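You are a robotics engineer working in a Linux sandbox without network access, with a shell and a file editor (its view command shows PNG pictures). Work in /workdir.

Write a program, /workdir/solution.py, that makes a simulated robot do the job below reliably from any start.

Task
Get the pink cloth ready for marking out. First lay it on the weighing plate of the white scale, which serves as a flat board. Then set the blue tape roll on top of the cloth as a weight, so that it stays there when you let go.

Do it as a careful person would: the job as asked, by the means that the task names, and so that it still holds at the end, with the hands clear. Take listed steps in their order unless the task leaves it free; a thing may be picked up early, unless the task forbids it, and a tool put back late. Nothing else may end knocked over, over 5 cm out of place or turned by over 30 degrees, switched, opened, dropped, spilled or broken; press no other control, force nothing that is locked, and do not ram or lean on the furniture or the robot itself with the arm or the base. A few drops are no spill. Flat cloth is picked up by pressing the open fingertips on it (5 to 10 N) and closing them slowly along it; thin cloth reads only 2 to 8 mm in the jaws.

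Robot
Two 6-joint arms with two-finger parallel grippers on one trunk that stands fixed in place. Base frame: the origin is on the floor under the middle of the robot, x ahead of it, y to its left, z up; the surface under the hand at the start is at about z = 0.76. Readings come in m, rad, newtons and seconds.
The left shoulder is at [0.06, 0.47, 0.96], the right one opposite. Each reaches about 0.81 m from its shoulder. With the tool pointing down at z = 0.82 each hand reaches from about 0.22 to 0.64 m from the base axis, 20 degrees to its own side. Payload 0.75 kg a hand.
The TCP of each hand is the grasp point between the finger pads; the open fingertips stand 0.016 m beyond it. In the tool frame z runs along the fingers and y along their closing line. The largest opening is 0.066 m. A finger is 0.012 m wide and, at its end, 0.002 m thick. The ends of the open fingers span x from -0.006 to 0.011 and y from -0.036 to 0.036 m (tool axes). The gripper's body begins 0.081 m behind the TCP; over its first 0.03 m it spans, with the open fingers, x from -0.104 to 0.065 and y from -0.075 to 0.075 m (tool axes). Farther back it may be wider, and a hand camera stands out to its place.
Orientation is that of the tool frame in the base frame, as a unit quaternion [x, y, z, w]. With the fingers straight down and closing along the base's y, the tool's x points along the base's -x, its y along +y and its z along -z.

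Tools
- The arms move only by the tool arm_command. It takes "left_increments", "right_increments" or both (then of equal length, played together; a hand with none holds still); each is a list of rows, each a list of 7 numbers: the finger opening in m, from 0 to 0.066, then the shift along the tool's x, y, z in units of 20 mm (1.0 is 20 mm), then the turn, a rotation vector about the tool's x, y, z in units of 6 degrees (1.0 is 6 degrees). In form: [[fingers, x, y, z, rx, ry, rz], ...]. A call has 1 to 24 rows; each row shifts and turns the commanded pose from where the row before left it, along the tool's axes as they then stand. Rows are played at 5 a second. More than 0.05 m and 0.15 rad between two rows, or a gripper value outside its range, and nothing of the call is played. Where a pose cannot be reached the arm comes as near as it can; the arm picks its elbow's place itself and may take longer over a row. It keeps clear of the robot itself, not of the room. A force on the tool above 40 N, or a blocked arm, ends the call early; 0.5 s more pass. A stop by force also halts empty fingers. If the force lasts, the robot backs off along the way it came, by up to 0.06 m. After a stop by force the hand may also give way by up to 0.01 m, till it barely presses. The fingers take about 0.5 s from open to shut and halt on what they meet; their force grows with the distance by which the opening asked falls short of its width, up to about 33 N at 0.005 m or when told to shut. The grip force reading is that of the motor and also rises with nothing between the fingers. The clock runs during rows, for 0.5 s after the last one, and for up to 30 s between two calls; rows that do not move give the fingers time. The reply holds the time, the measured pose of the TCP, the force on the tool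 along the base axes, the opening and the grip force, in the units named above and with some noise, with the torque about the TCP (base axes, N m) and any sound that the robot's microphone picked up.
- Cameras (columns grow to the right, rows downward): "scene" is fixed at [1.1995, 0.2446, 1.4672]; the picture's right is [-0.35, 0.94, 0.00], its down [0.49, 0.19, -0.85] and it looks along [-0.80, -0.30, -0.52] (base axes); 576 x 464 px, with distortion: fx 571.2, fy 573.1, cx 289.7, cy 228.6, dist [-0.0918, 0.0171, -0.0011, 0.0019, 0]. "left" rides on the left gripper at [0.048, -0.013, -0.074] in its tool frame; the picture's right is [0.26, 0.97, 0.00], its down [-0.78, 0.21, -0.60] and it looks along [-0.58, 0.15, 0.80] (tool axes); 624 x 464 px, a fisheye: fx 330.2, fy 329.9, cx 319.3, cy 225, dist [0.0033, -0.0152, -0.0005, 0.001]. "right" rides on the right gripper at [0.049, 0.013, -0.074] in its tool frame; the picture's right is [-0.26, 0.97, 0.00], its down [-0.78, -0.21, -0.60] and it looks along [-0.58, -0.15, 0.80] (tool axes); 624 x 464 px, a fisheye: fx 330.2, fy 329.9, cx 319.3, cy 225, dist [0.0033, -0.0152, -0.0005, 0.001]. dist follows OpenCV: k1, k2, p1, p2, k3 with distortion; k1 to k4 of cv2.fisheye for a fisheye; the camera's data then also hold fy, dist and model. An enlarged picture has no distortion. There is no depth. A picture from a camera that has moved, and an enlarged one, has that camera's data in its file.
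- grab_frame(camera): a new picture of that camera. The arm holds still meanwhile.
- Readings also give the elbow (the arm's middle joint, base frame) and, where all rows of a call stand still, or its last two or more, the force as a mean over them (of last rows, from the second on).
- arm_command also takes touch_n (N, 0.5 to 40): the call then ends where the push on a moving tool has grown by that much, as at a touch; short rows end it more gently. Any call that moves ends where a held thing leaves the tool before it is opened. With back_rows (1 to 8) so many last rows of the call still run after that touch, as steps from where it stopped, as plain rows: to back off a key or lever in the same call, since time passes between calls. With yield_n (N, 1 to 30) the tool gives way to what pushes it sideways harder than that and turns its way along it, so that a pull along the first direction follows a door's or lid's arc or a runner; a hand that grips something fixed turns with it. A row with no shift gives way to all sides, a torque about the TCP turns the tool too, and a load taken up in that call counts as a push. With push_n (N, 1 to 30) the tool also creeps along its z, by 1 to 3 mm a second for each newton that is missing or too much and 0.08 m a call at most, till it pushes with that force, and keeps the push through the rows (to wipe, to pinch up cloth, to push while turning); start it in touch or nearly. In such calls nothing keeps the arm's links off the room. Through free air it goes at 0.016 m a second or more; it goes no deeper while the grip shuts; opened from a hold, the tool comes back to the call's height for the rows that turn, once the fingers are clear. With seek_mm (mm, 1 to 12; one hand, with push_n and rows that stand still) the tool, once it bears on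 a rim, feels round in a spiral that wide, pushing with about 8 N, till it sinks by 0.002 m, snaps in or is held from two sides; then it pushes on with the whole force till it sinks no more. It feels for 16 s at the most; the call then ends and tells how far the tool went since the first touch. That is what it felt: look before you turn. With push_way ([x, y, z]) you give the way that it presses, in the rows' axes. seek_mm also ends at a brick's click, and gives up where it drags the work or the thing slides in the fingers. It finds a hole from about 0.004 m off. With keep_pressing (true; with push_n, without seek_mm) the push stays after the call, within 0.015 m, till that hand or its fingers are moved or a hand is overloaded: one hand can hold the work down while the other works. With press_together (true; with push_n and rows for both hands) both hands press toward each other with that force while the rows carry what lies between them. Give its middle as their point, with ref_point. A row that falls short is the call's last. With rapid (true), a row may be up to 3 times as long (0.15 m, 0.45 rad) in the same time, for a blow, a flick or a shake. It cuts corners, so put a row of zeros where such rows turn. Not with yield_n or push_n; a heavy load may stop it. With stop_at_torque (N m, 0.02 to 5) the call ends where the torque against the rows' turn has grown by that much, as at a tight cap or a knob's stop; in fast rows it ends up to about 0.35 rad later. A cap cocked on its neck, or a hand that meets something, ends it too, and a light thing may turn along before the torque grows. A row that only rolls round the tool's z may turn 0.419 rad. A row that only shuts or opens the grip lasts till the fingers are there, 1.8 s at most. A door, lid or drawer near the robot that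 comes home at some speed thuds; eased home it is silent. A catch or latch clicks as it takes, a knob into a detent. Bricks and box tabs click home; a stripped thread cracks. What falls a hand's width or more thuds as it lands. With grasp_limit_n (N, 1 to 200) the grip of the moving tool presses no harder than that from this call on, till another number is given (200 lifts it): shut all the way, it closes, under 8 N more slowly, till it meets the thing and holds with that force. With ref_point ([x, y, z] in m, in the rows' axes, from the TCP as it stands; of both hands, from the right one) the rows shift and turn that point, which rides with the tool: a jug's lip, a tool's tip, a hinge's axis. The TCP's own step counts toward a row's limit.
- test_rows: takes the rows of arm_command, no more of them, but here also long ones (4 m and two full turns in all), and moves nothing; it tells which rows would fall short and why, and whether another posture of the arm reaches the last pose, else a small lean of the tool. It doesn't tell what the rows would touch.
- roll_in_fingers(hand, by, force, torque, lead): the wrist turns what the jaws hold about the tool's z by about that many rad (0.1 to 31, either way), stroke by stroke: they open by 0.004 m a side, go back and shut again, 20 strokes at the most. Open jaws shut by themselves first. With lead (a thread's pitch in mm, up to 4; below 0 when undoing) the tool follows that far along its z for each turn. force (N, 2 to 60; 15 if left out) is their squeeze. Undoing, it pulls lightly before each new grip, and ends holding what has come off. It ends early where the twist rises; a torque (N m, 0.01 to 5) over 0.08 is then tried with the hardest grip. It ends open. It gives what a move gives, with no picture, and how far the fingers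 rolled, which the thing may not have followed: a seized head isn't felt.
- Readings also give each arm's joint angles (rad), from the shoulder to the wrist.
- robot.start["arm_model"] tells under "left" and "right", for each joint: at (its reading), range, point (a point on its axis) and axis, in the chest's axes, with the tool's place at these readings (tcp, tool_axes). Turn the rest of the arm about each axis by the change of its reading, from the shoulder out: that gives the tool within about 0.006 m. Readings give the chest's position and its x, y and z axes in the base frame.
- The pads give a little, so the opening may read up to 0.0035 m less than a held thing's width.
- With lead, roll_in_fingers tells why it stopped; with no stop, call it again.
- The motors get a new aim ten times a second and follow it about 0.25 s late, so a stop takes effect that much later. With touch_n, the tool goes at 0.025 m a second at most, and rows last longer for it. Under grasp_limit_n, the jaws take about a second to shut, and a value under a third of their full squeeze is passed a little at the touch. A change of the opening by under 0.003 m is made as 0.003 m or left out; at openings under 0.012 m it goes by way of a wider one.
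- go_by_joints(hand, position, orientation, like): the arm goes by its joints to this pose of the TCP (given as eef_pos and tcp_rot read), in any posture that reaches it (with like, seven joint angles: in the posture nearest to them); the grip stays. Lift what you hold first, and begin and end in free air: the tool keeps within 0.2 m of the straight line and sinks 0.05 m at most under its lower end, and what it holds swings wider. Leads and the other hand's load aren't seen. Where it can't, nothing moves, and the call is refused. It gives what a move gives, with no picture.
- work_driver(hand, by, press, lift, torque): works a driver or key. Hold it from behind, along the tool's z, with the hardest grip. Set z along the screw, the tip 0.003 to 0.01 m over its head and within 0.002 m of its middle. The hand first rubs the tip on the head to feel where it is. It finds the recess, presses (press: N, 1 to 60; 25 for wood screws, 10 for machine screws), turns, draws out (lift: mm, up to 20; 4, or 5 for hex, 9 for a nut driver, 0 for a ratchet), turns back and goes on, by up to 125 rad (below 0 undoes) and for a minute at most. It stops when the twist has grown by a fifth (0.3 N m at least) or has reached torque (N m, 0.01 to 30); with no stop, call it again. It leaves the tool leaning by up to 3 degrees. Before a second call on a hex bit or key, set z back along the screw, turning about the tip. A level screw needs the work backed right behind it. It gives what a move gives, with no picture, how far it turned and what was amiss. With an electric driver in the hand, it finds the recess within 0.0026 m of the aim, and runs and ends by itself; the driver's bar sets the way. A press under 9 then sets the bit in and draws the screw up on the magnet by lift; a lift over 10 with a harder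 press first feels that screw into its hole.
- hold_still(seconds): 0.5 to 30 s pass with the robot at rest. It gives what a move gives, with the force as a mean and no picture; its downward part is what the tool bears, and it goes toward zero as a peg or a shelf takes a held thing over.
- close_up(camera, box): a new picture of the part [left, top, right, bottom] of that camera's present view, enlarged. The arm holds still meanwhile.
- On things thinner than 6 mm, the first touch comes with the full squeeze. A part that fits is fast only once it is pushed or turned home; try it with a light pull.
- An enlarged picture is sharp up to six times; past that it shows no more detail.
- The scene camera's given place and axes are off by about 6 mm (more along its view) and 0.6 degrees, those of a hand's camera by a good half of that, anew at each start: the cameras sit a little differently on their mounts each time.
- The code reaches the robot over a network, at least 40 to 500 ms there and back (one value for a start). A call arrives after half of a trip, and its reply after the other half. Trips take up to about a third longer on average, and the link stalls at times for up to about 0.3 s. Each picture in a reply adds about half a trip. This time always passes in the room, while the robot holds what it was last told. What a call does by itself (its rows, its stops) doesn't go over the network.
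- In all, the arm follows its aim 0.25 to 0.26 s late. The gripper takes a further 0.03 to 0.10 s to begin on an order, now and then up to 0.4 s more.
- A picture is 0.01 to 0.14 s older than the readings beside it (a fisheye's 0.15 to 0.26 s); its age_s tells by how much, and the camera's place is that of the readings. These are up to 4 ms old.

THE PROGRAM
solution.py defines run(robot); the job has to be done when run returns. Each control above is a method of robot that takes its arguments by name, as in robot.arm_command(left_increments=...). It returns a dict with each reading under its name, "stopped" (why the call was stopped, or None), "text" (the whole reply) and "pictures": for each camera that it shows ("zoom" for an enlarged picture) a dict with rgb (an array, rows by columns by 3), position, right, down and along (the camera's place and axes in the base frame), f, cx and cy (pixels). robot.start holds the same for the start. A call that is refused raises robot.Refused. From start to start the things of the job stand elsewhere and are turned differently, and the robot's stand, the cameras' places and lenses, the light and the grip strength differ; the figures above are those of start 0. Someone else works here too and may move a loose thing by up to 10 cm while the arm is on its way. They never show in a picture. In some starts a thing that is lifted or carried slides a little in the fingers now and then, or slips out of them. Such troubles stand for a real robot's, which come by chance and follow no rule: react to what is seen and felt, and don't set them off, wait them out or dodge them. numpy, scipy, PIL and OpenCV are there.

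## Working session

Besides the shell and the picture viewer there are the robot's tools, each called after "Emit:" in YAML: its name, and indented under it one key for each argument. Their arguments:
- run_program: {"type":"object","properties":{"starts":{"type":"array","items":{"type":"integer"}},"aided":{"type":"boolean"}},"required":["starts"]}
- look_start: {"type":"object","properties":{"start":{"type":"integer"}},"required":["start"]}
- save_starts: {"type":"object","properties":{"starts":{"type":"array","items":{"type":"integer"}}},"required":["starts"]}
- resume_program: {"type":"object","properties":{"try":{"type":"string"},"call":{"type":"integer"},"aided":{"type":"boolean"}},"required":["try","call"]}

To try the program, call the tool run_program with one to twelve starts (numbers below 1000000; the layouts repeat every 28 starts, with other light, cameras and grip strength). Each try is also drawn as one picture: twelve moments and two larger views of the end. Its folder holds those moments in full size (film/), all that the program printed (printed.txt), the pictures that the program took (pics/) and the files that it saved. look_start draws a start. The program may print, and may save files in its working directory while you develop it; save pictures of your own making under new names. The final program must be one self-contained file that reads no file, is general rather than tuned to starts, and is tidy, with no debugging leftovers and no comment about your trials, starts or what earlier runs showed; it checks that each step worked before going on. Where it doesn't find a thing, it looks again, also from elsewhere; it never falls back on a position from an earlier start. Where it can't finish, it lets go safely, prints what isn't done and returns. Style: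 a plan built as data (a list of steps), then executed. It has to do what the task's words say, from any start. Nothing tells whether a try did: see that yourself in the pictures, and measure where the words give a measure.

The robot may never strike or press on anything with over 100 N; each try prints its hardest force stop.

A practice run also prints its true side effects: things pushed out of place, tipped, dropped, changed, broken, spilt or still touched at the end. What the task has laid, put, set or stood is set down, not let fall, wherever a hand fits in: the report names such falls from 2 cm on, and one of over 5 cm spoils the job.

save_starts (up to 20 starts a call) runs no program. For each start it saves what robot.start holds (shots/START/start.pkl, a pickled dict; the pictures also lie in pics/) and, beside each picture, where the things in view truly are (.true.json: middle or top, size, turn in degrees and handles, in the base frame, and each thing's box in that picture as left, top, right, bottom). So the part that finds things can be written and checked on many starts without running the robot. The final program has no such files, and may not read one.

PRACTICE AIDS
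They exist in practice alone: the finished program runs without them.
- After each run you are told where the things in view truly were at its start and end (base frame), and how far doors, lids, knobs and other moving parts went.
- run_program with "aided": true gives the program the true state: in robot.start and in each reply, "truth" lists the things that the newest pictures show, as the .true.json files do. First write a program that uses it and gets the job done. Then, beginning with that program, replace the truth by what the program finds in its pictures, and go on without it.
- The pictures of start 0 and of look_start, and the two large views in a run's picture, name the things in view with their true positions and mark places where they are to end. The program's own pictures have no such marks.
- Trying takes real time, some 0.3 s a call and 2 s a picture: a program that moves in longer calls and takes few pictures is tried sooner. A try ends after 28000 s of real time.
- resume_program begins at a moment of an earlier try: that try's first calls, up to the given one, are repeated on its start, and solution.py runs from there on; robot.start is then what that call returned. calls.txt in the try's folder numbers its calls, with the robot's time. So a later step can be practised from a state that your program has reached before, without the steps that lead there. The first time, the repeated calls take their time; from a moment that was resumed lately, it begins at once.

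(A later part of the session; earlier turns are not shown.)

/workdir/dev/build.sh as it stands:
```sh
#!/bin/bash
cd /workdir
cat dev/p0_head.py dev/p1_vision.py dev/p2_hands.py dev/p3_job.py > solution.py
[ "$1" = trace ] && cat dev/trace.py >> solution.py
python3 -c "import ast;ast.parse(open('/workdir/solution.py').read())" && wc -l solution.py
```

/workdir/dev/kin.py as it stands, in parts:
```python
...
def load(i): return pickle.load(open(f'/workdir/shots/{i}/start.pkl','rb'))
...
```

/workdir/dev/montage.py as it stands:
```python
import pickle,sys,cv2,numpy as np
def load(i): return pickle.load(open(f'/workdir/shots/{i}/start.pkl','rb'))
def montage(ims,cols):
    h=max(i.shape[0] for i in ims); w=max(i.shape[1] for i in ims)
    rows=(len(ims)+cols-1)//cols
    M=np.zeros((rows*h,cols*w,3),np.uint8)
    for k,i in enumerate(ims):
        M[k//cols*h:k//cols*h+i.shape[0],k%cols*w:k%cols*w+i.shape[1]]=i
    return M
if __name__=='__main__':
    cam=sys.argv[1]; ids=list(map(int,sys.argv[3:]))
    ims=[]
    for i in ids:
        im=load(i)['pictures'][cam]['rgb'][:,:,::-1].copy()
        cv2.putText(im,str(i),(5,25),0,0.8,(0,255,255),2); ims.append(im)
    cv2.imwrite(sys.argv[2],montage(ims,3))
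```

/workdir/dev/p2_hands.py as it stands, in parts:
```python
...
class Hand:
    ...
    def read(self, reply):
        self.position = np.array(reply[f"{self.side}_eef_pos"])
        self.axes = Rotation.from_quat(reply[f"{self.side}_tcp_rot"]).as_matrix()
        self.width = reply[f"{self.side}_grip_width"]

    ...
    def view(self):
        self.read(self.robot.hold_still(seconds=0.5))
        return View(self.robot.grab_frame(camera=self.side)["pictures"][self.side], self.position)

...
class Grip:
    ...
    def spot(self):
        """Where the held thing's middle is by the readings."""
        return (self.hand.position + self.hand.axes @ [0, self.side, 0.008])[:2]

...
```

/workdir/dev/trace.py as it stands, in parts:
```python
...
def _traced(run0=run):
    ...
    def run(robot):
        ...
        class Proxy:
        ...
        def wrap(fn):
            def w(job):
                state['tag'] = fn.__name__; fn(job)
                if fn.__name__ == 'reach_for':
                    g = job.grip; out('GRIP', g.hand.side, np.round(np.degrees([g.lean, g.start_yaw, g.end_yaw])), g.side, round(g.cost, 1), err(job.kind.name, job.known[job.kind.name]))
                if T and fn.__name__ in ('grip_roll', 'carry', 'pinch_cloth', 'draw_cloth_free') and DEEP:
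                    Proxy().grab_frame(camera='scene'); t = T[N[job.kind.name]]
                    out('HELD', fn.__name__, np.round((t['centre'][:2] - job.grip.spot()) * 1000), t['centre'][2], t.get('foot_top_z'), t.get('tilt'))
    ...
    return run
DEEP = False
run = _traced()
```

View /workdir/runs/014_start22/film.png

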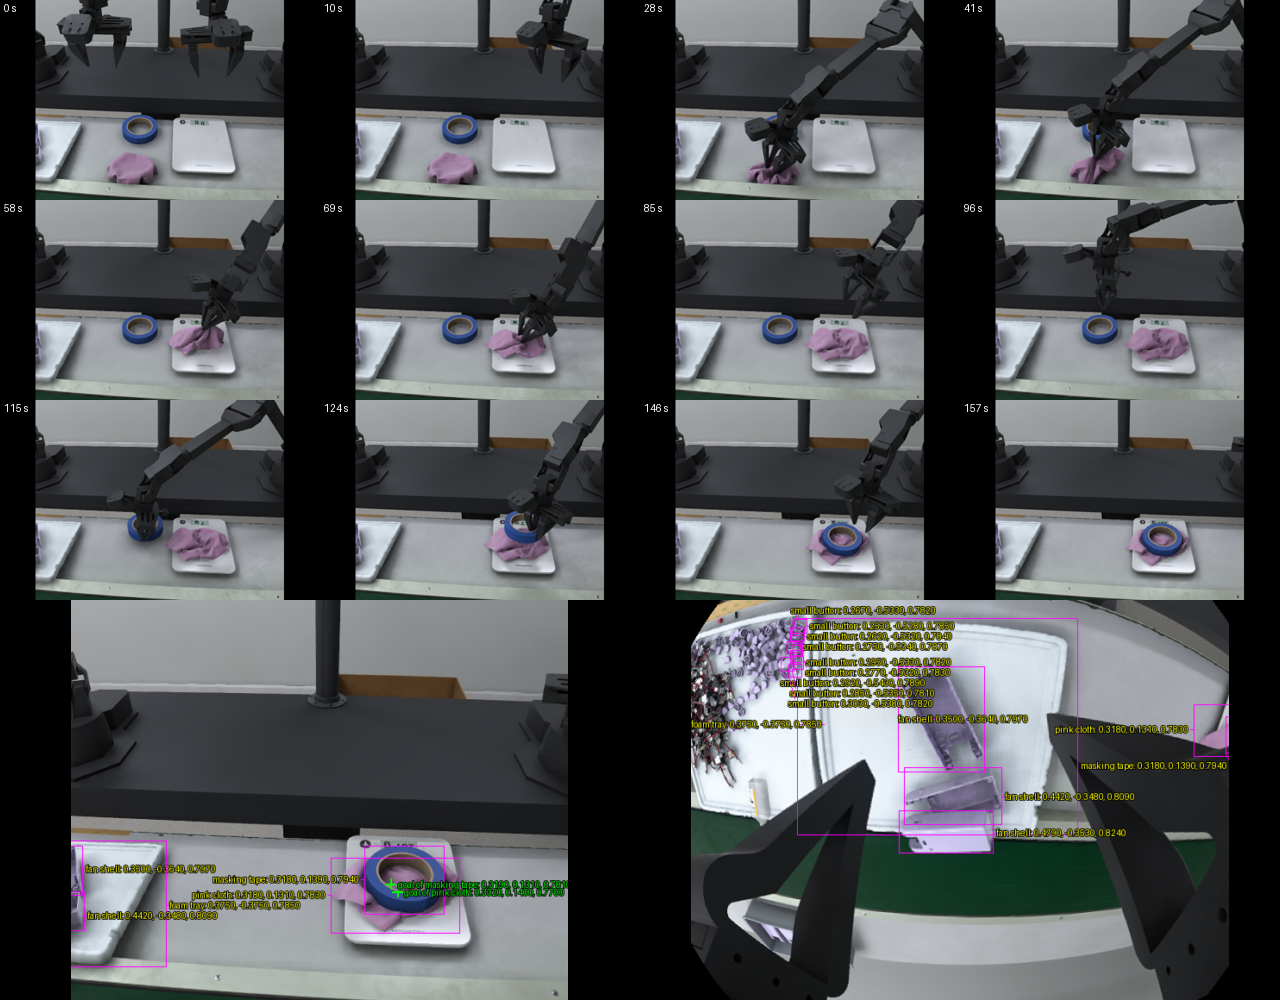

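View /workdir/runs/014_start20/film.png

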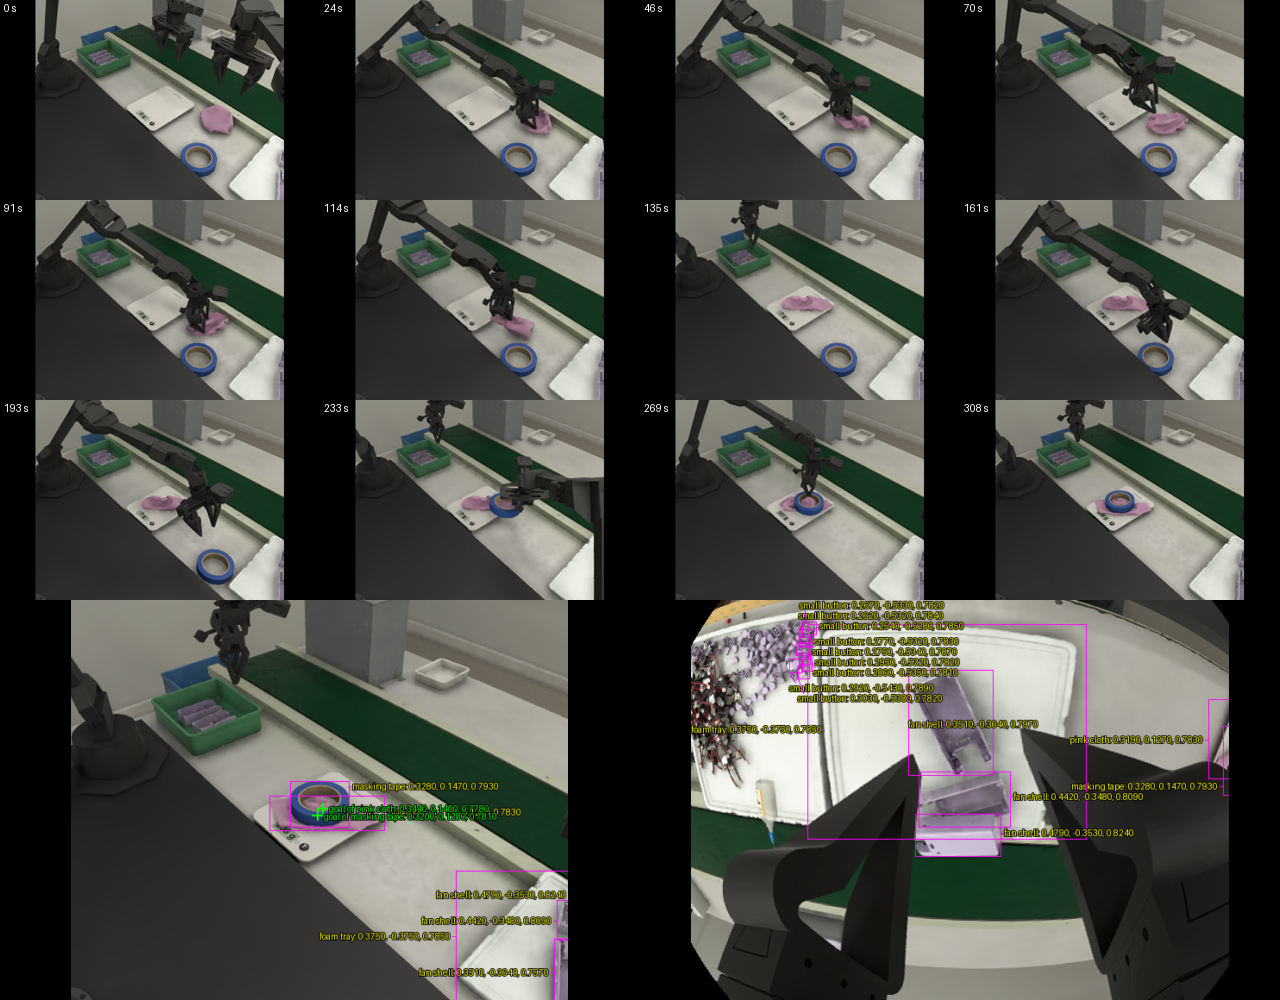

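```bash
cd /workdir && cat dev/show.py && python3 - <<'E'
import pickle
for r in ('014_start21','014_start20'):
    L=pickle.load(open(f'runs/{r}/log.pkl','rb'))
    print(r,[(i,l[0],l[1]) for i,l in enumerate(L)])
E
grep -v "see " runs/014_start21/trace.txt | tail -95 | cut -c1-190
```

```text
import sys,pickle,cv2,numpy as np; sys.path.insert(0,'/workdir/dev')
from montage import montage
# usage: show.py cols scale run:idx,idx ...
ims=[]; sc=float(sys.argv[2])
for a in sys.argv[3:]:
    d,sel=a.split(':'); L=pickle.load(open(f'/workdir/runs/{d}/log.pkl','rb'))
    idx=[int(i) for i in sel.split(',')] if sel[0].isdigit() else [i for i,l in enumerate(L) if l[0]==sel][:4]
    for i in idx:
        tag,cam,p,T,tcp=L[i]; im=cv2.resize(p['rgb'][:,:,::-1],None,fx=sc,fy=sc,interpolation=cv2.INTER_AREA)
        cv2.putText(im,f'{d} {i} {tag} {cam}',(5,18),0,0.5,(0,255,255),1); ims.append(im)
cv2.imwrite('/workdir/viz/a.png',montage(ims,int(sys.argv[1])))
014_start21 [(0, 'survey', 'scene'), (1, 'survey', 'left'), (2, 'reach_for', 'left'), (3, 'follow_scale', 'scene'), (4, 'survey', 'scene'), (5, 'survey', 'left'), (6, 'reach_for', 'left'), (7, 'follow_scale', 'scene'), (8, 'survey', 'scene'), (9, 'survey', 'left'), (10, 'reach_for', 'left'), (11, 'follow_scale', 'scene'), (12, 'survey', 'scene'), (13, 'survey', 'left')]
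014_start20 [(0, 'survey', 'scene'), (1, 'survey', 'left'), (2, 'reach_for', 'left'), (3, 'survey', 'scene'), (4, 'survey', 'left'), (5, 'reach_for', 'left'), (6, 'follow_scale', 'scene'), (7, 'survey', 'scene'), (8, 'survey', 'left'), (9, 'reach_for', 'left'), (10, 'survey', 'scene'), (11, 'survey', 'left'), (12, 'reach_for', 'left'), (13, 'survey', 'scene'), (14, 'survey', 'left'), (15, 'reach_for', 'right'), (16, 'follow_scale', 'scene'), (17, 'survey', 'scene'), (18, 'survey', 'left'), (19, 'reach_for', 'left'), (20, 'follow_scale', 'scene'), (21, 'survey', 'scene'), (22, 'survey', 'left')]
  lay_cloth      t=61.5 l p=[0.4191 0.2054 0.8029] lag=[ 0.1 -2.1  4.2] F=[-3.3, 1.4, 3.4] w=0.05 
  lay_cloth      t=62.5 l p=[0.4192 0.2058 0.8028] lag=[ 0.2 -1.7  4.1] F=[0.2, 0.4, 3.1] w=0.0659 
  lay_cloth      t=65.6 l p=[0.4148 0.2094 0.9026] lag=[ -4.2   1.9 -13.3] F=[-0.2, -0.2, -9.9] w=0.0659 
  lay_cloth      t=66.7 l p=[0.4151 0.209  0.9196] lag=[ -3.9   1.5 -13.7] F=[-0.4, -1.1, -9.5] w=0.0659 
  survey         t=68.7 l p=[0.3031 0.3587 0.9964] lag=[ 3.1 -1.3 -3.6] F=[11.9, -6.4, 0.7] w=0.0659 
  survey         t=71.9 l p=[0.3822 0.2347 1.001 ] lag=[-2.4  2.4  1. ] F=[-10.5, 8.5, -7.2] w=0.0659 
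SURVEY scale [ 6.4 -5.3] s=1.48 | cloth [10.  -5.9] s=1.00 | roll [ 3.9 -1.9] s=0.98 z=0.784 sl=[ 0.2 -0. ]
  est cloth-plate [5. 0.] roll-cloth [ -87. -249.]
  TRUE cloth-plate [ 1.  1. 13.] open 0.38 roll-cloth [ -81. -253.  -19.] tilt 0 corners [[81.0, -21.0, 4.0], [-8.0, 77.0, 4.0], [-71.0, 26.0, 8.0], [37.0, -69.0, 17.0]]
>>> Working so that the tape roll rests on the cloth.
  reach_for      t=76.9 l p=[0.3509 0.0051 0.9213] lag=[-0.8  4.7  1.3] F=[-10.6, 18.0, -2.4] w=0.0549 
  reach_for      t=79.0 l p=[ 0.3537 -0.0003  0.8525] lag=[ 2.  -0.7  6.1] F=[2.3, -3.5, 5.7] w=0.0549 
GRIP left [ 12. -29. -36.] -0.047 0.5 roll [3.6 3. ] s=0.87 z=0.785 sl=[0. 0.]
  grip_roll      t=82.0 l p=[0.3614 0.0007 0.8276] lag=[-1.9  1.9  1.6] F=[-9.5, 16.3, 2.5] w=0.0549 
  grip_roll      t=83.4 l p=[ 0.3638 -0.0019  0.8113] lag=[-1.4  1.2  2. ] F=[-9.0, 14.6, 4.2] w=0.0549 
  grip_roll      t=84.3 l p=[ 0.3643 -0.0026  0.808 ] lag=[-0.9  0.5  2.7] F=[-6.9, 9.3, 4.1] w=0.0549 
  grip_roll      t=85.2 l p=[ 0.3652 -0.0032  0.8053] lag=[ 0.  -0.1  4. ] F=[-5.5, 7.5, 4.9] w=0.0549 
  grip_roll      t=86.0 l p=[ 0.3654 -0.0035  0.8015] lag=[ 0.2 -0.4  4.2] F=[-3.4, 6.8, 4.2] w=0.0549 
  grip_roll      t=86.9 l p=[ 0.3657 -0.0038  0.7974] lag=[ 0.5 -0.7  4.1] F=[-4.7, 5.9, 4.9] w=0.0549 
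  grip_roll      t=87.7 l p=[ 0.3657 -0.0038  0.7936] lag=[ 0.5 -0.7  4.3] F=[-3.7, 5.2, 4.6] w=0.0549 
  grip_roll      t=88.6 l p=[ 0.3665 -0.0049  0.7913] lag=[ 1.3 -1.8  6. ] F=[1.0, -0.7, 5.6] w=0.0549 
  grip_roll      t=89.5 l p=[ 0.3668 -0.0053  0.7878] lag=[ 1.6 -2.2  6.5] F=[1.3, -4.5, 5.7] w=0.0549 
  grip_roll      t=90.3 l p=[ 0.3667 -0.0051  0.7835] lag=[ 1.5 -2.   6.2] F=[2.1, -4.6, 5.2] w=0.0549 
  grip_roll      t=91.4 l p=[ 0.3669 -0.0042  0.781 ] lag=[ 1.7 -1.1  3.7] F=[-4.1, 5.9, 3.2] w=0.0401 
  grip_roll      t=92.5 l p=[ 0.3668 -0.004   0.7808] lag=[ 1.6 -0.9  3.5] F=[-1.4, 1.7, 3.2] w=0.0279 
  grip_roll      t=94.1 l p=[ 0.3668 -0.0039  0.7805] lag=[ 1.6 -0.8  3.2] F=[-0.9, 2.3, 5.2] w=0.0179 
  carry          t=95.8 l p=[0.3617 0.0047 0.7962] lag=[ -3.5   7.8 -25.6] F=[-0.8, 1.2, -10.7] w=0.0175 
  carry          t=97.0 l p=[0.3624 0.0037 0.8253] lag=[ -2.8   6.8 -25.2] F=[-1.7, -0.1, -9.6] w=0.0171 
  carry          t=98.3 l p=[0.3895 0.0298 0.8302] lag=[ -2.3   2.9 -19.9] F=[13.4, -20.5, -5.8] w=0.0169 
  carry          t=99.6 l p=[0.4131 0.0602 0.8256] lag=[ -3.5   2.5 -19.3] F=[14.7, -18.6, -5.9] w=0.0169 
  carry          t=100.9 l p=[0.4383 0.0905 0.8253] lag=[ -3.1   2.  -18.9] F=[11.8, -13.7, -6.5] w=0.0163 
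  carry          t=102.4 l p=[0.4473 0.1263 0.8478] lag=[ -1.8   0.8 -17.4] F=[14.8, -14.1, -5.9] w=0.0154 
  carry          t=103.7 l p=[0.4484 0.1658 0.8519] lag=[ -2.7   1.3 -15.4] F=[14.5, -12.5, -5.9] w=0.0154 
  carry          t=104.9 l p=[0.4508 0.2039 0.8513] lag=[ -2.4   0.3 -14.1] F=[15.1, -11.3, -5.2] w=0.0154 
  carry          t=106.2 l p=[0.4533 0.2421 0.8515] lag=[ -1.9  -0.4 -12.5] F=[15.5, -9.1, -5.6] w=0.0154 
  set_down_roll  t=108.3 l p=[0.4509 0.2438 0.844 ] lag=[-1.1 -1.1 -2.9] F=[8.1, -5.1, 1.0] w=0.0154 
  set_down_roll  t=109.6 l p=[0.4531 0.2439 0.8395] lag=[-0.  -2.1  4.6] F=[2.3, -2.6, 5.0] w=0.0154 
  set_down_roll  t=110.4 l p=[0.4537 0.2444 0.8357] lag=[ 0.6 -1.6  4.8] F=[3.3, -2.1, 5.5] w=0.0154 
  set_down_roll  t=111.3 l p=[0.4542 0.2439 0.8321] lag=[ 1.1 -2.1  5.2] F=[2.1, -1.5, 5.7] w=0.0154 
  set_down_roll  t=112.2 l p=[0.4541 0.244  0.8284] lag=[ 1.  -2.   5.5] F=[2.3, -1.1, 5.4] w=0.0154 
  set_down_roll  t=113.0 l p=[0.4539 0.2441 0.8234] lag=[ 0.8 -1.9  4.5] F=[0.8, -1.1, 5.0] w=0.0154 
  set_down_roll  t=113.9 l p=[0.4546 0.2438 0.8204] lag=[ 1.5 -2.2  5.5] F=[2.2, -1.4, 4.6] w=0.0154 
  set_down_roll  t=114.8 l p=[0.4555 0.2433 0.8177] lag=[ 2.4 -2.7  6.8] F=[0.0, -1.1, 7.2] w=0.0154 
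  set_down_roll  t=115.6 l p=[0.4566 0.2425 0.8168] lag=[ 3.5 -3.5  9.9] F=[1.8, 0.1, 9.1] w=0.0154 
  set_down_roll  t=116.5 l p=[0.4577 0.2419 0.815 ] lag=[ 4.6 -4.1 12.1] F=[3.7, -0.9, 11.6] w=0.0154 
  set_down_roll  t=117.5 l p=[0.4555 0.2431 0.8085] lag=[ 2.4 -2.9  5.6] F=[1.0, -2.4, 5.1] w=0.0283 
  set_down_roll  t=118.6 l p=[0.4554 0.2433 0.8082] lag=[ 2.3 -2.7  5.3] F=[2.9, -0.9, 5.6] w=0.0405 
  set_down_roll  t=121.6 l p=[0.4491 0.2465 0.8991] lag=[ -4.    0.5 -15.6] F=[-0.9, -0.8, -8.3] w=0.0405 
  set_down_roll  t=123.1 l p=[0.4493 0.2467 0.9203] lag=[ -3.8   0.7 -15.3] F=[-1.1, 0.3, -9.6] w=0.0405 
  survey         t=125.1 l p=[0.3027 0.3582 0.9972] lag=[ 2.7 -1.8 -2.8] F=[11.2, -5.9, 2.2] w=0.0405 
  survey         t=128.0 l p=[0.3816 0.2356 1.0003] lag=[-2.8  3.1  0.3] F=[-11.5, 9.8, -5.5] w=0.0405 
SURVEY scale [ 6.7 -5.7] s=1.46 | cloth [-1.3  4. ] s=1.00 | roll [ 6.6 -5.3] s=0.99 z=0.806 sl=[ 3.1 -2.7]
  est cloth-plate [-13.  14.] roll-cloth [ 31. -20.]
  TRUE cloth-plate [-5.  4.  7.] open 0.45 roll-cloth [ 23. -11.   9.] tilt 2 corners [[80.0, -22.0, 1.0], [-3.0, 83.0, 7.0], [-80.0, 27.0, 7.0], [16.0, -71.0, 1.0]]
>>> Working so that the tape roll rests on the cloth.
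  reach_for      t=132.0 l p=[0.4662 0.2341 0.9214] lag=[-3.9  2.3  1.4] F=[-13.5, 8.0, -0.2] w=0.0555 
  reach_for      t=133.4 l p=[0.4709 0.2316 0.8798] lag=[ 0.8 -0.2  5.7] F=[2.8, -0.8, 6.0] w=0.0555 
GRIP left [  0. -36. -36.] -0.047 0.0 roll [-1.9  3.1] s=0.76 z=0.808 sl=[-0.3  0.4]
  grip_roll      t=136.4 l p=[0.4623 0.2388 0.8562] lag=[ 0.6 -1.4  3.3] F=[3.7, -2.8, 4.2] w=0.0555 
  grip_roll      t=137.9 l p=[0.462  0.2395 0.8394] lag=[ 1.  -2.   4.8] F=[2.7, -3.3, 6.1] w=0.0555 
  grip_roll      t=138.7 l p=[0.4617 0.2396 0.8352] lag=[ 0.7 -1.9  4.6] F=[3.3, -2.0, 6.3] w=0.0555 
  grip_roll      t=139.6 l p=[0.4616 0.2398 0.8316] lag=[ 0.6 -1.7  5. ] F=[2.9, -2.0, 5.5] w=0.0555 
  grip_roll      t=140.5 l p=[0.4612 0.2399 0.8262] lag=[ 0.2 -1.6  3.6] F=[-4.2, 1.1, 3.5] w=0.0555 
  grip_roll      t=141.4 l p=[0.4608 0.2402 0.8221] lag=[-0.2 -1.3  3.5] F=[-0.2, 1.0, 5.6] w=0.0555 
  grip_roll      t=142.3 l p=[0.4611 0.2402 0.8183] lag=[ 0.1 -1.3  3.7] F=[-2.1, 1.0, 5.0] w=0.0555 
  grip_roll      t=143.1 l p=[0.4618 0.2397 0.8152] lag=[ 0.8 -1.8  4.6] F=[2.2, -1.5, 5.6] w=0.0555 
  grip_roll      t=144.0 l p=[0.4621 0.2399 0.8115] lag=[ 1.1 -1.6  4.9] F=[1.0, -2.2, 5.0] w=0.0555 
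  grip_roll      t=145.1 l p=[0.4621 0.24   0.8108] lag=[ 1.1 -1.5  4.2] F=[3.8, -2.6, 5.5] w=0.0405 
  grip_roll      t=145.9 l p=[0.4618 0.2402 0.8103] lag=[ 0.8 -1.3  3.7] F=[4.5, -2.8, 5.3] w=0.0283 
  grip_roll      t=147.2 l p=[0.4615 0.2402 0.8099] lag=[ 0.5 -1.3  3.3] F=[-1.7, 0.8, 3.7] w=0.0152 
  carry          t=148.6 l p=[0.4544 0.2443 0.8257] lag=[ -6.6   2.8 -19. ] F=[-1.4, 1.4, -9.2] w=0.0152 
  carry          t=149.9 l p=[0.4559 0.2435 0.8486] lag=[ -5.1   2.  -18.4] F=[-0.2, 0.5, -9.9] w=0.0152 
  carry          t=151.2 l p=[0.4331 0.2566 0.8537] lag=[ -2.    0.4 -12.7] F=[15.0, -8.6, -3.4] w=0.0152 
  set_down_roll  t=153.5 l p=[0.432  0.2573 0.8442] lag=[ 0.1 -1.2 -0.8] F=[6.0, -3.2, 1.1] w=0.0152 
  set_down_roll  t=154.8 l p=[0.4321 0.2573 0.835 ] lag=[ 0.3 -2.4  4.2] F=[2.2, -2.7, 5.1] w=0.0152 
  set_down_roll  t=155.6 l p=[0.4329 0.2574 0.8312] lag=[ 1.1 -2.3  4.4] F=[2.6, -2.6, 6.1] w=0.0152 
  set_down_roll  t=156.5 l p=[0.4326 0.2574 0.8274] lag=[ 0.8 -2.3  4.6] F=[1.9, -2.3, 5.2] w=0.0152 
  set_down_roll  t=157.3 l p=[0.4328 0.2576 0.8229] lag=[ 1.  -2.1  4.1] F=[3.1, -3.0, 5.0] w=0.0152 
  set_down_roll  t=158.2 l p=[0.4333 0.2575 0.8188] lag=[ 1.5 -2.2  4. ] F=[1.2, 0.3, 4.7] w=0.0152 
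  set_down_roll  t=159.1 l p=[0.4333 0.2574 0.8155] lag=[ 1.5 -2.3  4.7] F=[3.7, -1.8, 5.4] w=0.0152 
  set_down_roll  t=159.9 l p=[0.4336 0.2575 0.8117] lag=[ 1.8 -2.2  4.9] F=[3.2, -1.9, 6.1] w=0.0152 
  set_down_roll  t=160.8 l p=[0.435  0.2567 0.8102] lag=[ 3.2 -3.   7.4] F=[4.8, -2.4, 9.2] w=0.0152 
  set_down_roll  t=161.7 l p=[0.436  0.2566 0.8087] lag=[ 4.2 -3.1  9.9] F=[2.9, -1.4, 11.0] w=0.0152 
  set_down_roll  t=162.5 l p=[0.4383 0.2556 0.8078] lag=[ 6.5 -4.1 13. ] F=[0.2, 0.1, 14.2] w=0.0152 
  set_down_roll  t=163.6 l p=[0.4335 0.2576 0.7991] lag=[ 1.7 -2.1  4.3] F=[0.8, 0.4, 4.4] w=0.0281 
  set_down_roll  t=164.6 l p=[0.4329 0.258  0.7973] lag=[ 1.1 -1.7  2.5] F=[-1.2, -0.1, 3.1] w=0.0403 
  set_down_roll  t=167.9 l p=[0.4277 0.2608 0.9017] lag=[ -4.1   1.1 -15.8] F=[-1.1, 0.2, -9.6] w=0.0403 
  set_down_roll  t=169.0 l p=[0.428  0.2608 0.9195] lag=[ -3.8   1.1 -16.3] F=[-0.7, 0.1, -8.3] w=0.0403 
  survey         t=170.8 l p=[0.3031 0.3568 0.9956] lag=[ 3.1 -3.2 -4.4] F=[10.6, -4.9, 2.5] w=0.0403 
  survey         t=173.7 l p=[0.3812 0.2362 1.0004] lag=[-2.6  3.5  0.4] F=[-11.3, 10.3, -5.0] w=0.0403 
SURVEY scale [ 5.6 -5.7] s=1.40 | cloth [ 11.7 -10.5] s=0.93 | roll [ 5.6 -4.9] s=0.99 z=0.806 sl=[ 1.4 -1.2]
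  est cloth-plate [-22.   2.] roll-cloth [17.  5.]
  TRUE cloth-plate [-28.   7.   5.] open 0.53 roll-cloth [23. -1. 10.] tilt 1 corners [[63.0, -20.0, 5.0], [-44.0, 92.0, 10.0], [-112.0, 17.0, 3.0], [65.0, -70.0, 6.0]]
  survey         t=178.2 l p=[0.3018 0.3592 0.9966] lag=[ 1.8 -0.8 -3.4] F=[10.9, -5.4, 1.8] w=0.0403 
>>> Done: the cloth lies on the plate with the tape roll on it.
```

```bash
cd /workdir && python3 dev/show.py 3 0.8 014_start21:5,9,10,13,11,12
```

```text
(no output)
```

View /workdir/viz/a.png

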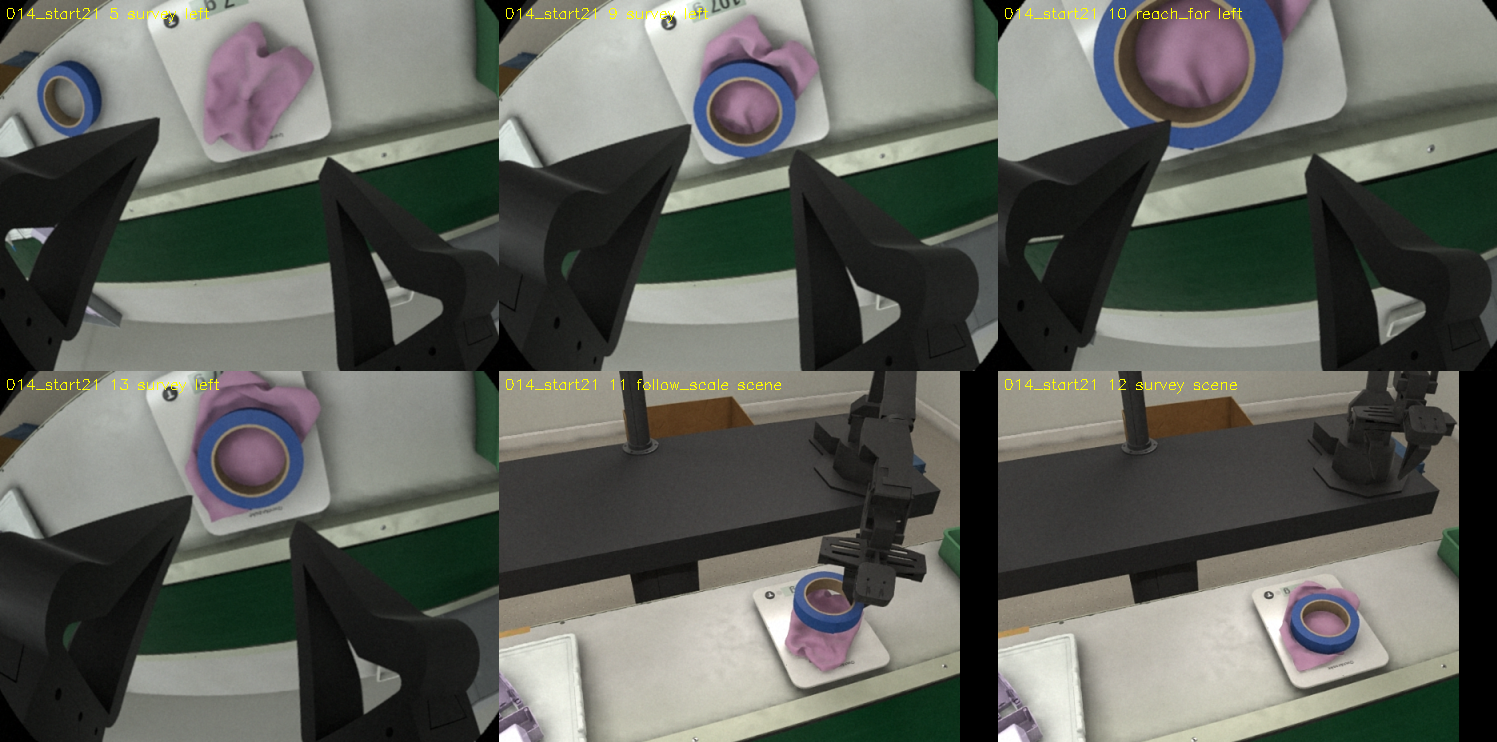

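```bash
cd /workdir && cat dev/ev10.py; ls runs; grep -n "SURVEY\|GRIP" runs/014_start21/trace.txt | cut -c1-150
```

```text
import re,glob,pickle,numpy as np
exec(''.join(open(f'/workdir/dev/{p}.py').read() for p in ('p0_head','p1_vision')))
np.set_printoptions(precision=0,suppress=True,linewidth=200)
num=lambda s:np.array([float(x) for x in s.split()])
rows=[]
for d in sorted(glob.glob('/workdir/runs/01[12]*')):
    if d.endswith(('42','011_start23','start9')): continue
    L=open(d+'/trace.txt').read().split('\n'); log=pickle.load(open(d+'/log.pkl','rb')); n=-1; st=None; sv=None
    for l in L:
        if l.startswith('SURVEY'): last=sv; sv={k:num(v) for k,v in re.findall(r'(scale|cloth|roll) \[(.*?)\]',l)}
        m=re.match(r'\s+see (left|right) roll \[(.*?)\]',l)
        if m and st is None: close=num(m.group(2))
        if l.startswith('GRIP') and 'roll' in l and st is None: g=num(re.search(r'\[(.*?)\]',l).group(1)); used=num(re.search(r'roll \[(.*?)\]',l).group(1)); hand=l.split()[1][0]
        if 'set_down_roll' in l and st is None: st=1; goal_err=sv['cloth']
    # pictures: the follow_scale with the ring, and the surveys round it
    i=[i for i,x in enumerate(log) if x[0]=='follow_scale' and x[3]['masking tape']['centre'][2]>0.8][0]
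    j=[j for j in range(i) if log[j][0]=='survey' and log[j][1]=='scene'][-1]; jh=[q for q in range(i) if log[q][0]=='survey'][-1]
    T=log[j][3]; sc=T['kitchen scale']; tr=Scale(np.array(sc['centre'][:2]),np.radians(sc['yaw']+90),1)
    v=View(log[j][2]); ss=find_scale(v,{'scale':tr}); rr=find_roll(v,{'scale':ss})
    vh=View(log[jh][2],log[jh][4]); s=find_scale(vh,{'scale':ss}); free=(s.middle-tr.middle)*1000; s=fit_scale(vh,s,ss,(0.008,0.008,0.01))
    e=(np.array(log[i+1][3]['masking tape']['centre'][:2])-T['pink cloth']['centre'][:2])*1000-goal_err
    rel=((ss.middle-tr.middle)-(rr.middle-T['masking tape']['centre'][:2]))*1000; ab=(s.middle-tr.middle)*1000
    y0,y1=np.radians(g[1:]); x0=np.array([np.cos(y0),np.sin(y0)]); x1=np.array([np.cos(y1),np.sin(y1)])
    e2=e-((close-used)@x0)*x1          # had the close look been trusted fully
    rows.append([e2,e2+ab,e2+close+rel,e2+(ab+close+rel)/2,e2+free])
    print(d[-7:],hand,g,'hand',e2,'fwd %.0f'%(e2@x1),'abs',ab,'free',free,'close',close,'rel',rel)
r=np.array(rows); print('hand / absolute / relative / mean / free: rms',np.sqrt((r**2).sum(-1).mean(0)).round(1).tolist(),'max',np.sqrt((r**2).sum(-1)).max(0).round(1).tolist(),'mean',r.mean(0).round(1).tolist())
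003_start0
004_start0
005_start0
006_start0
006_start1
006_start27
007_start0
007_start12
007_start2
008_start12
008_start2
009_start0
009_start12
009_start2
010_start12
011_start0
011_start13
011_start16
011_start2
011_start23
011_start4
011_start5
011_start9
012_start23
012_start29
012_start31
012_start34
012_start35
012_start36
012_start38
012_start39
012_start42
012_start43
012_start45
012_start46
014_start19
014_start20
014_start21
014_start22
014_start24
014_start25
014_start26
014_start31
014_start34
014_start42
014_start45
014_start55
8:SURVEY scale [ 6.3 -5.9] s=1.53 | cloth [ 3.8 -7.2] s=1.00 | roll [ 3.5 -2.5] s=0.98 z=0.784 sl=[ 0.2 -0. ]
15:GRIP left [ 28. -48. -37.] 0 2.4 cloth [ 1.  -1.3] s=0.92
60:SURVEY scale [ 6.4 -5.3] s=1.48 | cloth [10.  -5.9] s=1.00 | roll [ 3.9 -1.9] s=0.98 z=0.784 sl=[ 0.2 -0. ]
67:GRIP left [ 12. -29. -36.] -0.047 0.5 roll [3.6 3. ] s=0.87 z=0.785 sl=[0. 0.]
113:SURVEY scale [ 6.7 -5.7] s=1.46 | cloth [-1.3  4. ] s=1.00 | roll [ 6.6 -5.3] s=0.99 z=0.806 sl=[ 3.1 -2.7]
120:GRIP left [  0. -36. -36.] -0.047 0.0 roll [-1.9  3.1] s=0.76 z=0.808 sl=[-0.3  0.4]
160:SURVEY scale [ 5.6 -5.7] s=1.40 | cloth [ 11.7 -10.5] s=0.93 | roll [ 5.6 -4.9] s=0.99 z=0.806 sl=[ 1.4 -1.2]
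```

```bash
cd /workdir && sed -i "s#runs/01\[12\]\*#runs/01[124]*#; s#d.endswith(('42','011_start23','start9'))#d.endswith(('012_start42','011_start23','start9'))#" dev/ev10.py && python3 dev/ev10.py
```

```text
_start0 l [ 30. -52. -45.] hand [ 3. -8.] fwd 8 abs [-3. -0.] free [-3.  1.] close [-1.  8.] rel [0. 1.]
start13 l [ 12. -31. -44.] hand [ 3. -6.] fwd 6 abs [ 5. -2.] free [ 3. -0.] close [6. 7.] rel [-0.  2.]
start16 r [24. 98. 41.] hand [1. 4.] fwd 3 abs [-4.  5.] free [-4.  5.] close [-3.  3.] rel [3. 2.]
_start2 l [ 18. -32. -41.] hand [ 5. -4.] fwd 7 abs [ 6. -2.] free [ 1. -5.] close [2. 2.] rel [-0.  1.]
_start4 r [24. 48. 24.] hand [6. 2.] fwd 6 abs [0. 2.] free [-1.  1.] close [-3. -2.] rel [-4.  4.]
_start5 l [ 26. -42. -44.] hand [0. 8.] fwd -5 abs [ 1. -3.] free [3. 0.] close [8. 2.] rel [2. 4.]
start23 l [ 10. -63. -50.] hand [ 4. -6.] fwd 7 abs [-2.  1.] free [ 4. -2.] close [4. 2.] rel [-1.  3.]
start29 r [24. 52. 35.] hand [5. 6.] fwd 7 abs [ 8. -2.] free [ 7. -2.] close [ 2. -5.] rel [-1. -0.]
start31 l [ 22. -32. -46.] hand [10.  1.] fwd 6 abs [ 3. -6.] free [ 6. -7.] close [ 3. -8.] rel [-4. -1.]
start34 l [ 20. -72. -53.] hand [-9. -8.] fwd 1 abs [-6.  1.] free [-5.  2.] close [4. 9.] rel [4. 3.]
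start35 l [  8. -58. -43.] hand [ 4. -0.] fwd 3 abs [1. 1.] free [ 0. -1.] close [-1.  3.] rel [-0.  0.]
start36 r [18. 76. 32.] hand [ 7. -8.] fwd 2 abs [-2. -1.] free [ 5. -3.] close [-1.  3.] rel [2. 0.]
start38 l [ 20. -64. -51.] hand [-1.  2.] fwd -2 abs [ 3. -1.] free [-1. -4.] close [ 1. -3.] rel [ 1. -4.]
start39 r [12. 70. 38.] hand [4. 2.] fwd 4 abs [-4.  1.] free [-2.  4.] close [-3. -2.] rel [0. 0.]
start43 l [ 12. -31. -40.] hand [11. -9.] fwd 14 abs [ 5. -2.] free [ 2. -3.] close [3. 3.] rel [-2.  1.]
start45 r [32. 83. 43.] hand [-14.   7.] fwd -5 abs [-4. -0.] free [-6. -2.] close [3. 4.] rel [1. 1.]
start46 l [ 22. -46. -49.] hand [3. 0.] fwd 2 abs [1. 6.] free [6. 3.] close [3. 4.] rel [2. 0.]
start19 l [ 28. -87. -49.] hand [-0.  3.] fwd -3 abs [ 1. -4.] free [-0. -4.] close [ 4. -2.] rel [ 2. -1.]
start20 r [32. 77. 44.] hand [ 1. -9.] fwd -6 abs [ 4. -3.] free [-0. -2.] close [-5.  1.] rel [0. 2.]
start21 l [ 12. -29. -36.] hand [ 7. -2.] fwd 7 abs [ 6. -5.] free [ 0. -4.] close [4. 3.] rel [ 3. -3.]
start22 l [ 14. -85. -52.] hand [-1.  4.] fwd -3 abs [-7.  3.] free [-11.  -2.] close [0. 7.] rel [-1.  6.]
start24 r [10. 43. 88.] hand [ 1. -4.] fwd -4 abs [-1.  1.] free [-4.  0.] close [-1.  1.] rel [-0.  1.]
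start25 r [16. 45. 22.] hand [ 1. -5.] fwd -1 abs [ 2. -0.] free [ 1. -2.] close [1. 7.] rel [-1.  1.]
start26 l [  4. -45. -41.] hand [1. 4.] fwd -2 abs [1. 0.] free [6. 1.] close [4. 0.] rel [-2. -1.]
start31 l [ 12. -50. -45.] hand [ 3. -1.] fwd 2 abs [ 3. -6.] free [ 6. -6.] close [ 1. -6.] rel [-3. -1.]
start34 l [ 22. -82. -51.] hand [-0. -2.] fwd 1 abs [-6.  0.] free [-6.  1.] close [4. 8.] rel [4. 3.]
start42 l [ 24. -82. -54.] hand [-1.  5.] fwd -5 abs [-3. -2.] free [ 2. -1.] close [ 3. -0.] rel [ 1. -0.]
start45 l [ 30. -69. -50.] hand [-5.  9.] fwd -10 abs [-4. -0.] free [-7. -2.] close [-6.  4.] rel [1. 1.]
start55 r [24. 47. 35.] hand [-1. 15.] fwd 8 abs [  1. -13.] free [ -2. -10.] close [14. -1.] rel [3. 1.]
hand / absolute / relative / mean / free: rms [7.9, 10.1, 10.1, 9.0, 10.6] max [15.7, 19.3, 22.1, 16.9, 21.1] mean [[1.6, 0.0], [1.9, -1.0], [3.6, 2.8], [2.7, 0.9], [1.7, -1.4]]
```

```bash
cd /workdir && python3 - <<'E'
import pickle,numpy as np
for s in list(range(100,120)):
    p=pickle.load(open(f'shots/{s}/start.pkl','rb'))['pictures']['scene']
    print(s,s%28,np.round(p['position'],2),np.round(p['along'],2),round(p['f']))
E
python3 - <<'E'
import re
s=open('/workdir/dev/trace.py').read()
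s=s.replace("""                if T and fn.__name__ in ('grip_roll'""","""                if HOVER and fn.__name__ == 'carry':
                    state['tag'] = 'hover_' + job.kind.name; job.grip.hand.view(); Proxy().grab_frame(camera='scene')
                    log[-2].append(dict(known={k: vars(v).copy() for k, v in job.known.items()}, spot=job.grip.spot(), goal=job.goal, axes=job.grip.hand.axes, side=job.grip.side, lean=job.grip.lean))
                if T and fn.__name__ in ('grip_roll'""").replace("DEEP = False","DEEP = False\nHOVER = True")
open('/workdir/dev/trace.py','w').write(s)
E
dev/build.sh trace
```

```text
100 16 [1.14 0.07 1.47] [-0.84 -0.12 -0.53] 571
101 17 [0.71 0.2  1.43] [-0.61 -0.31 -0.72] 528
102 18 [ 0.79 -0.02  1.45] [-0.67 -0.03 -0.74] 533
103 19 [0.97 0.41 1.59] [-0.68 -0.38 -0.63] 571
104 20 [1.14 0.08 1.48] [-0.84 -0.07 -0.54] 571
105 21 [-0.13  0.4   1.43] [ 0.57 -0.51 -0.64] 571
106 22 [0.86 0.08 1.28] [-0.84 -0.09 -0.54] 571
107 23 [0.83 0.13 1.31] [-0.77 -0.24 -0.58] 552
108 24 [ 0.87 -0.16  1.32] [-0.82  0.01 -0.58] 571
109 25 [ 0.01 -0.4   1.51] [ 0.44  0.45 -0.78] 571
110 26 [0.31 0.66 1.37] [-0.02 -0.77 -0.63] 550
111 27 [0.67 0.22 1.51] [-0.47 -0.4  -0.79] 555
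112 0 [1.02 0.11 1.72] [-0.66 -0.13 -0.74] 571
113 1 [ 0.82 -0.15  1.4 ] [-0.72  0.07 -0.69] 532
114 2 [0.87 0.38 1.76] [-0.53 -0.34 -0.78] 571
115 3 [-0.18  0.48  1.37] [ 0.55 -0.6  -0.58] 562
116 4 [0.88 0.11 1.37] [-0.7  -0.29 -0.65] 548
117 5 [0.76 0.17 1.41] [-0.67 -0.17 -0.72] 571
118 6 [0.76 0.19 1.39] [-0.7  -0.26 -0.67] 546
119 7 [-0.13  0.45  1.43] [ 0.46 -0.56 -0.69] 571
1023 solution.py
```

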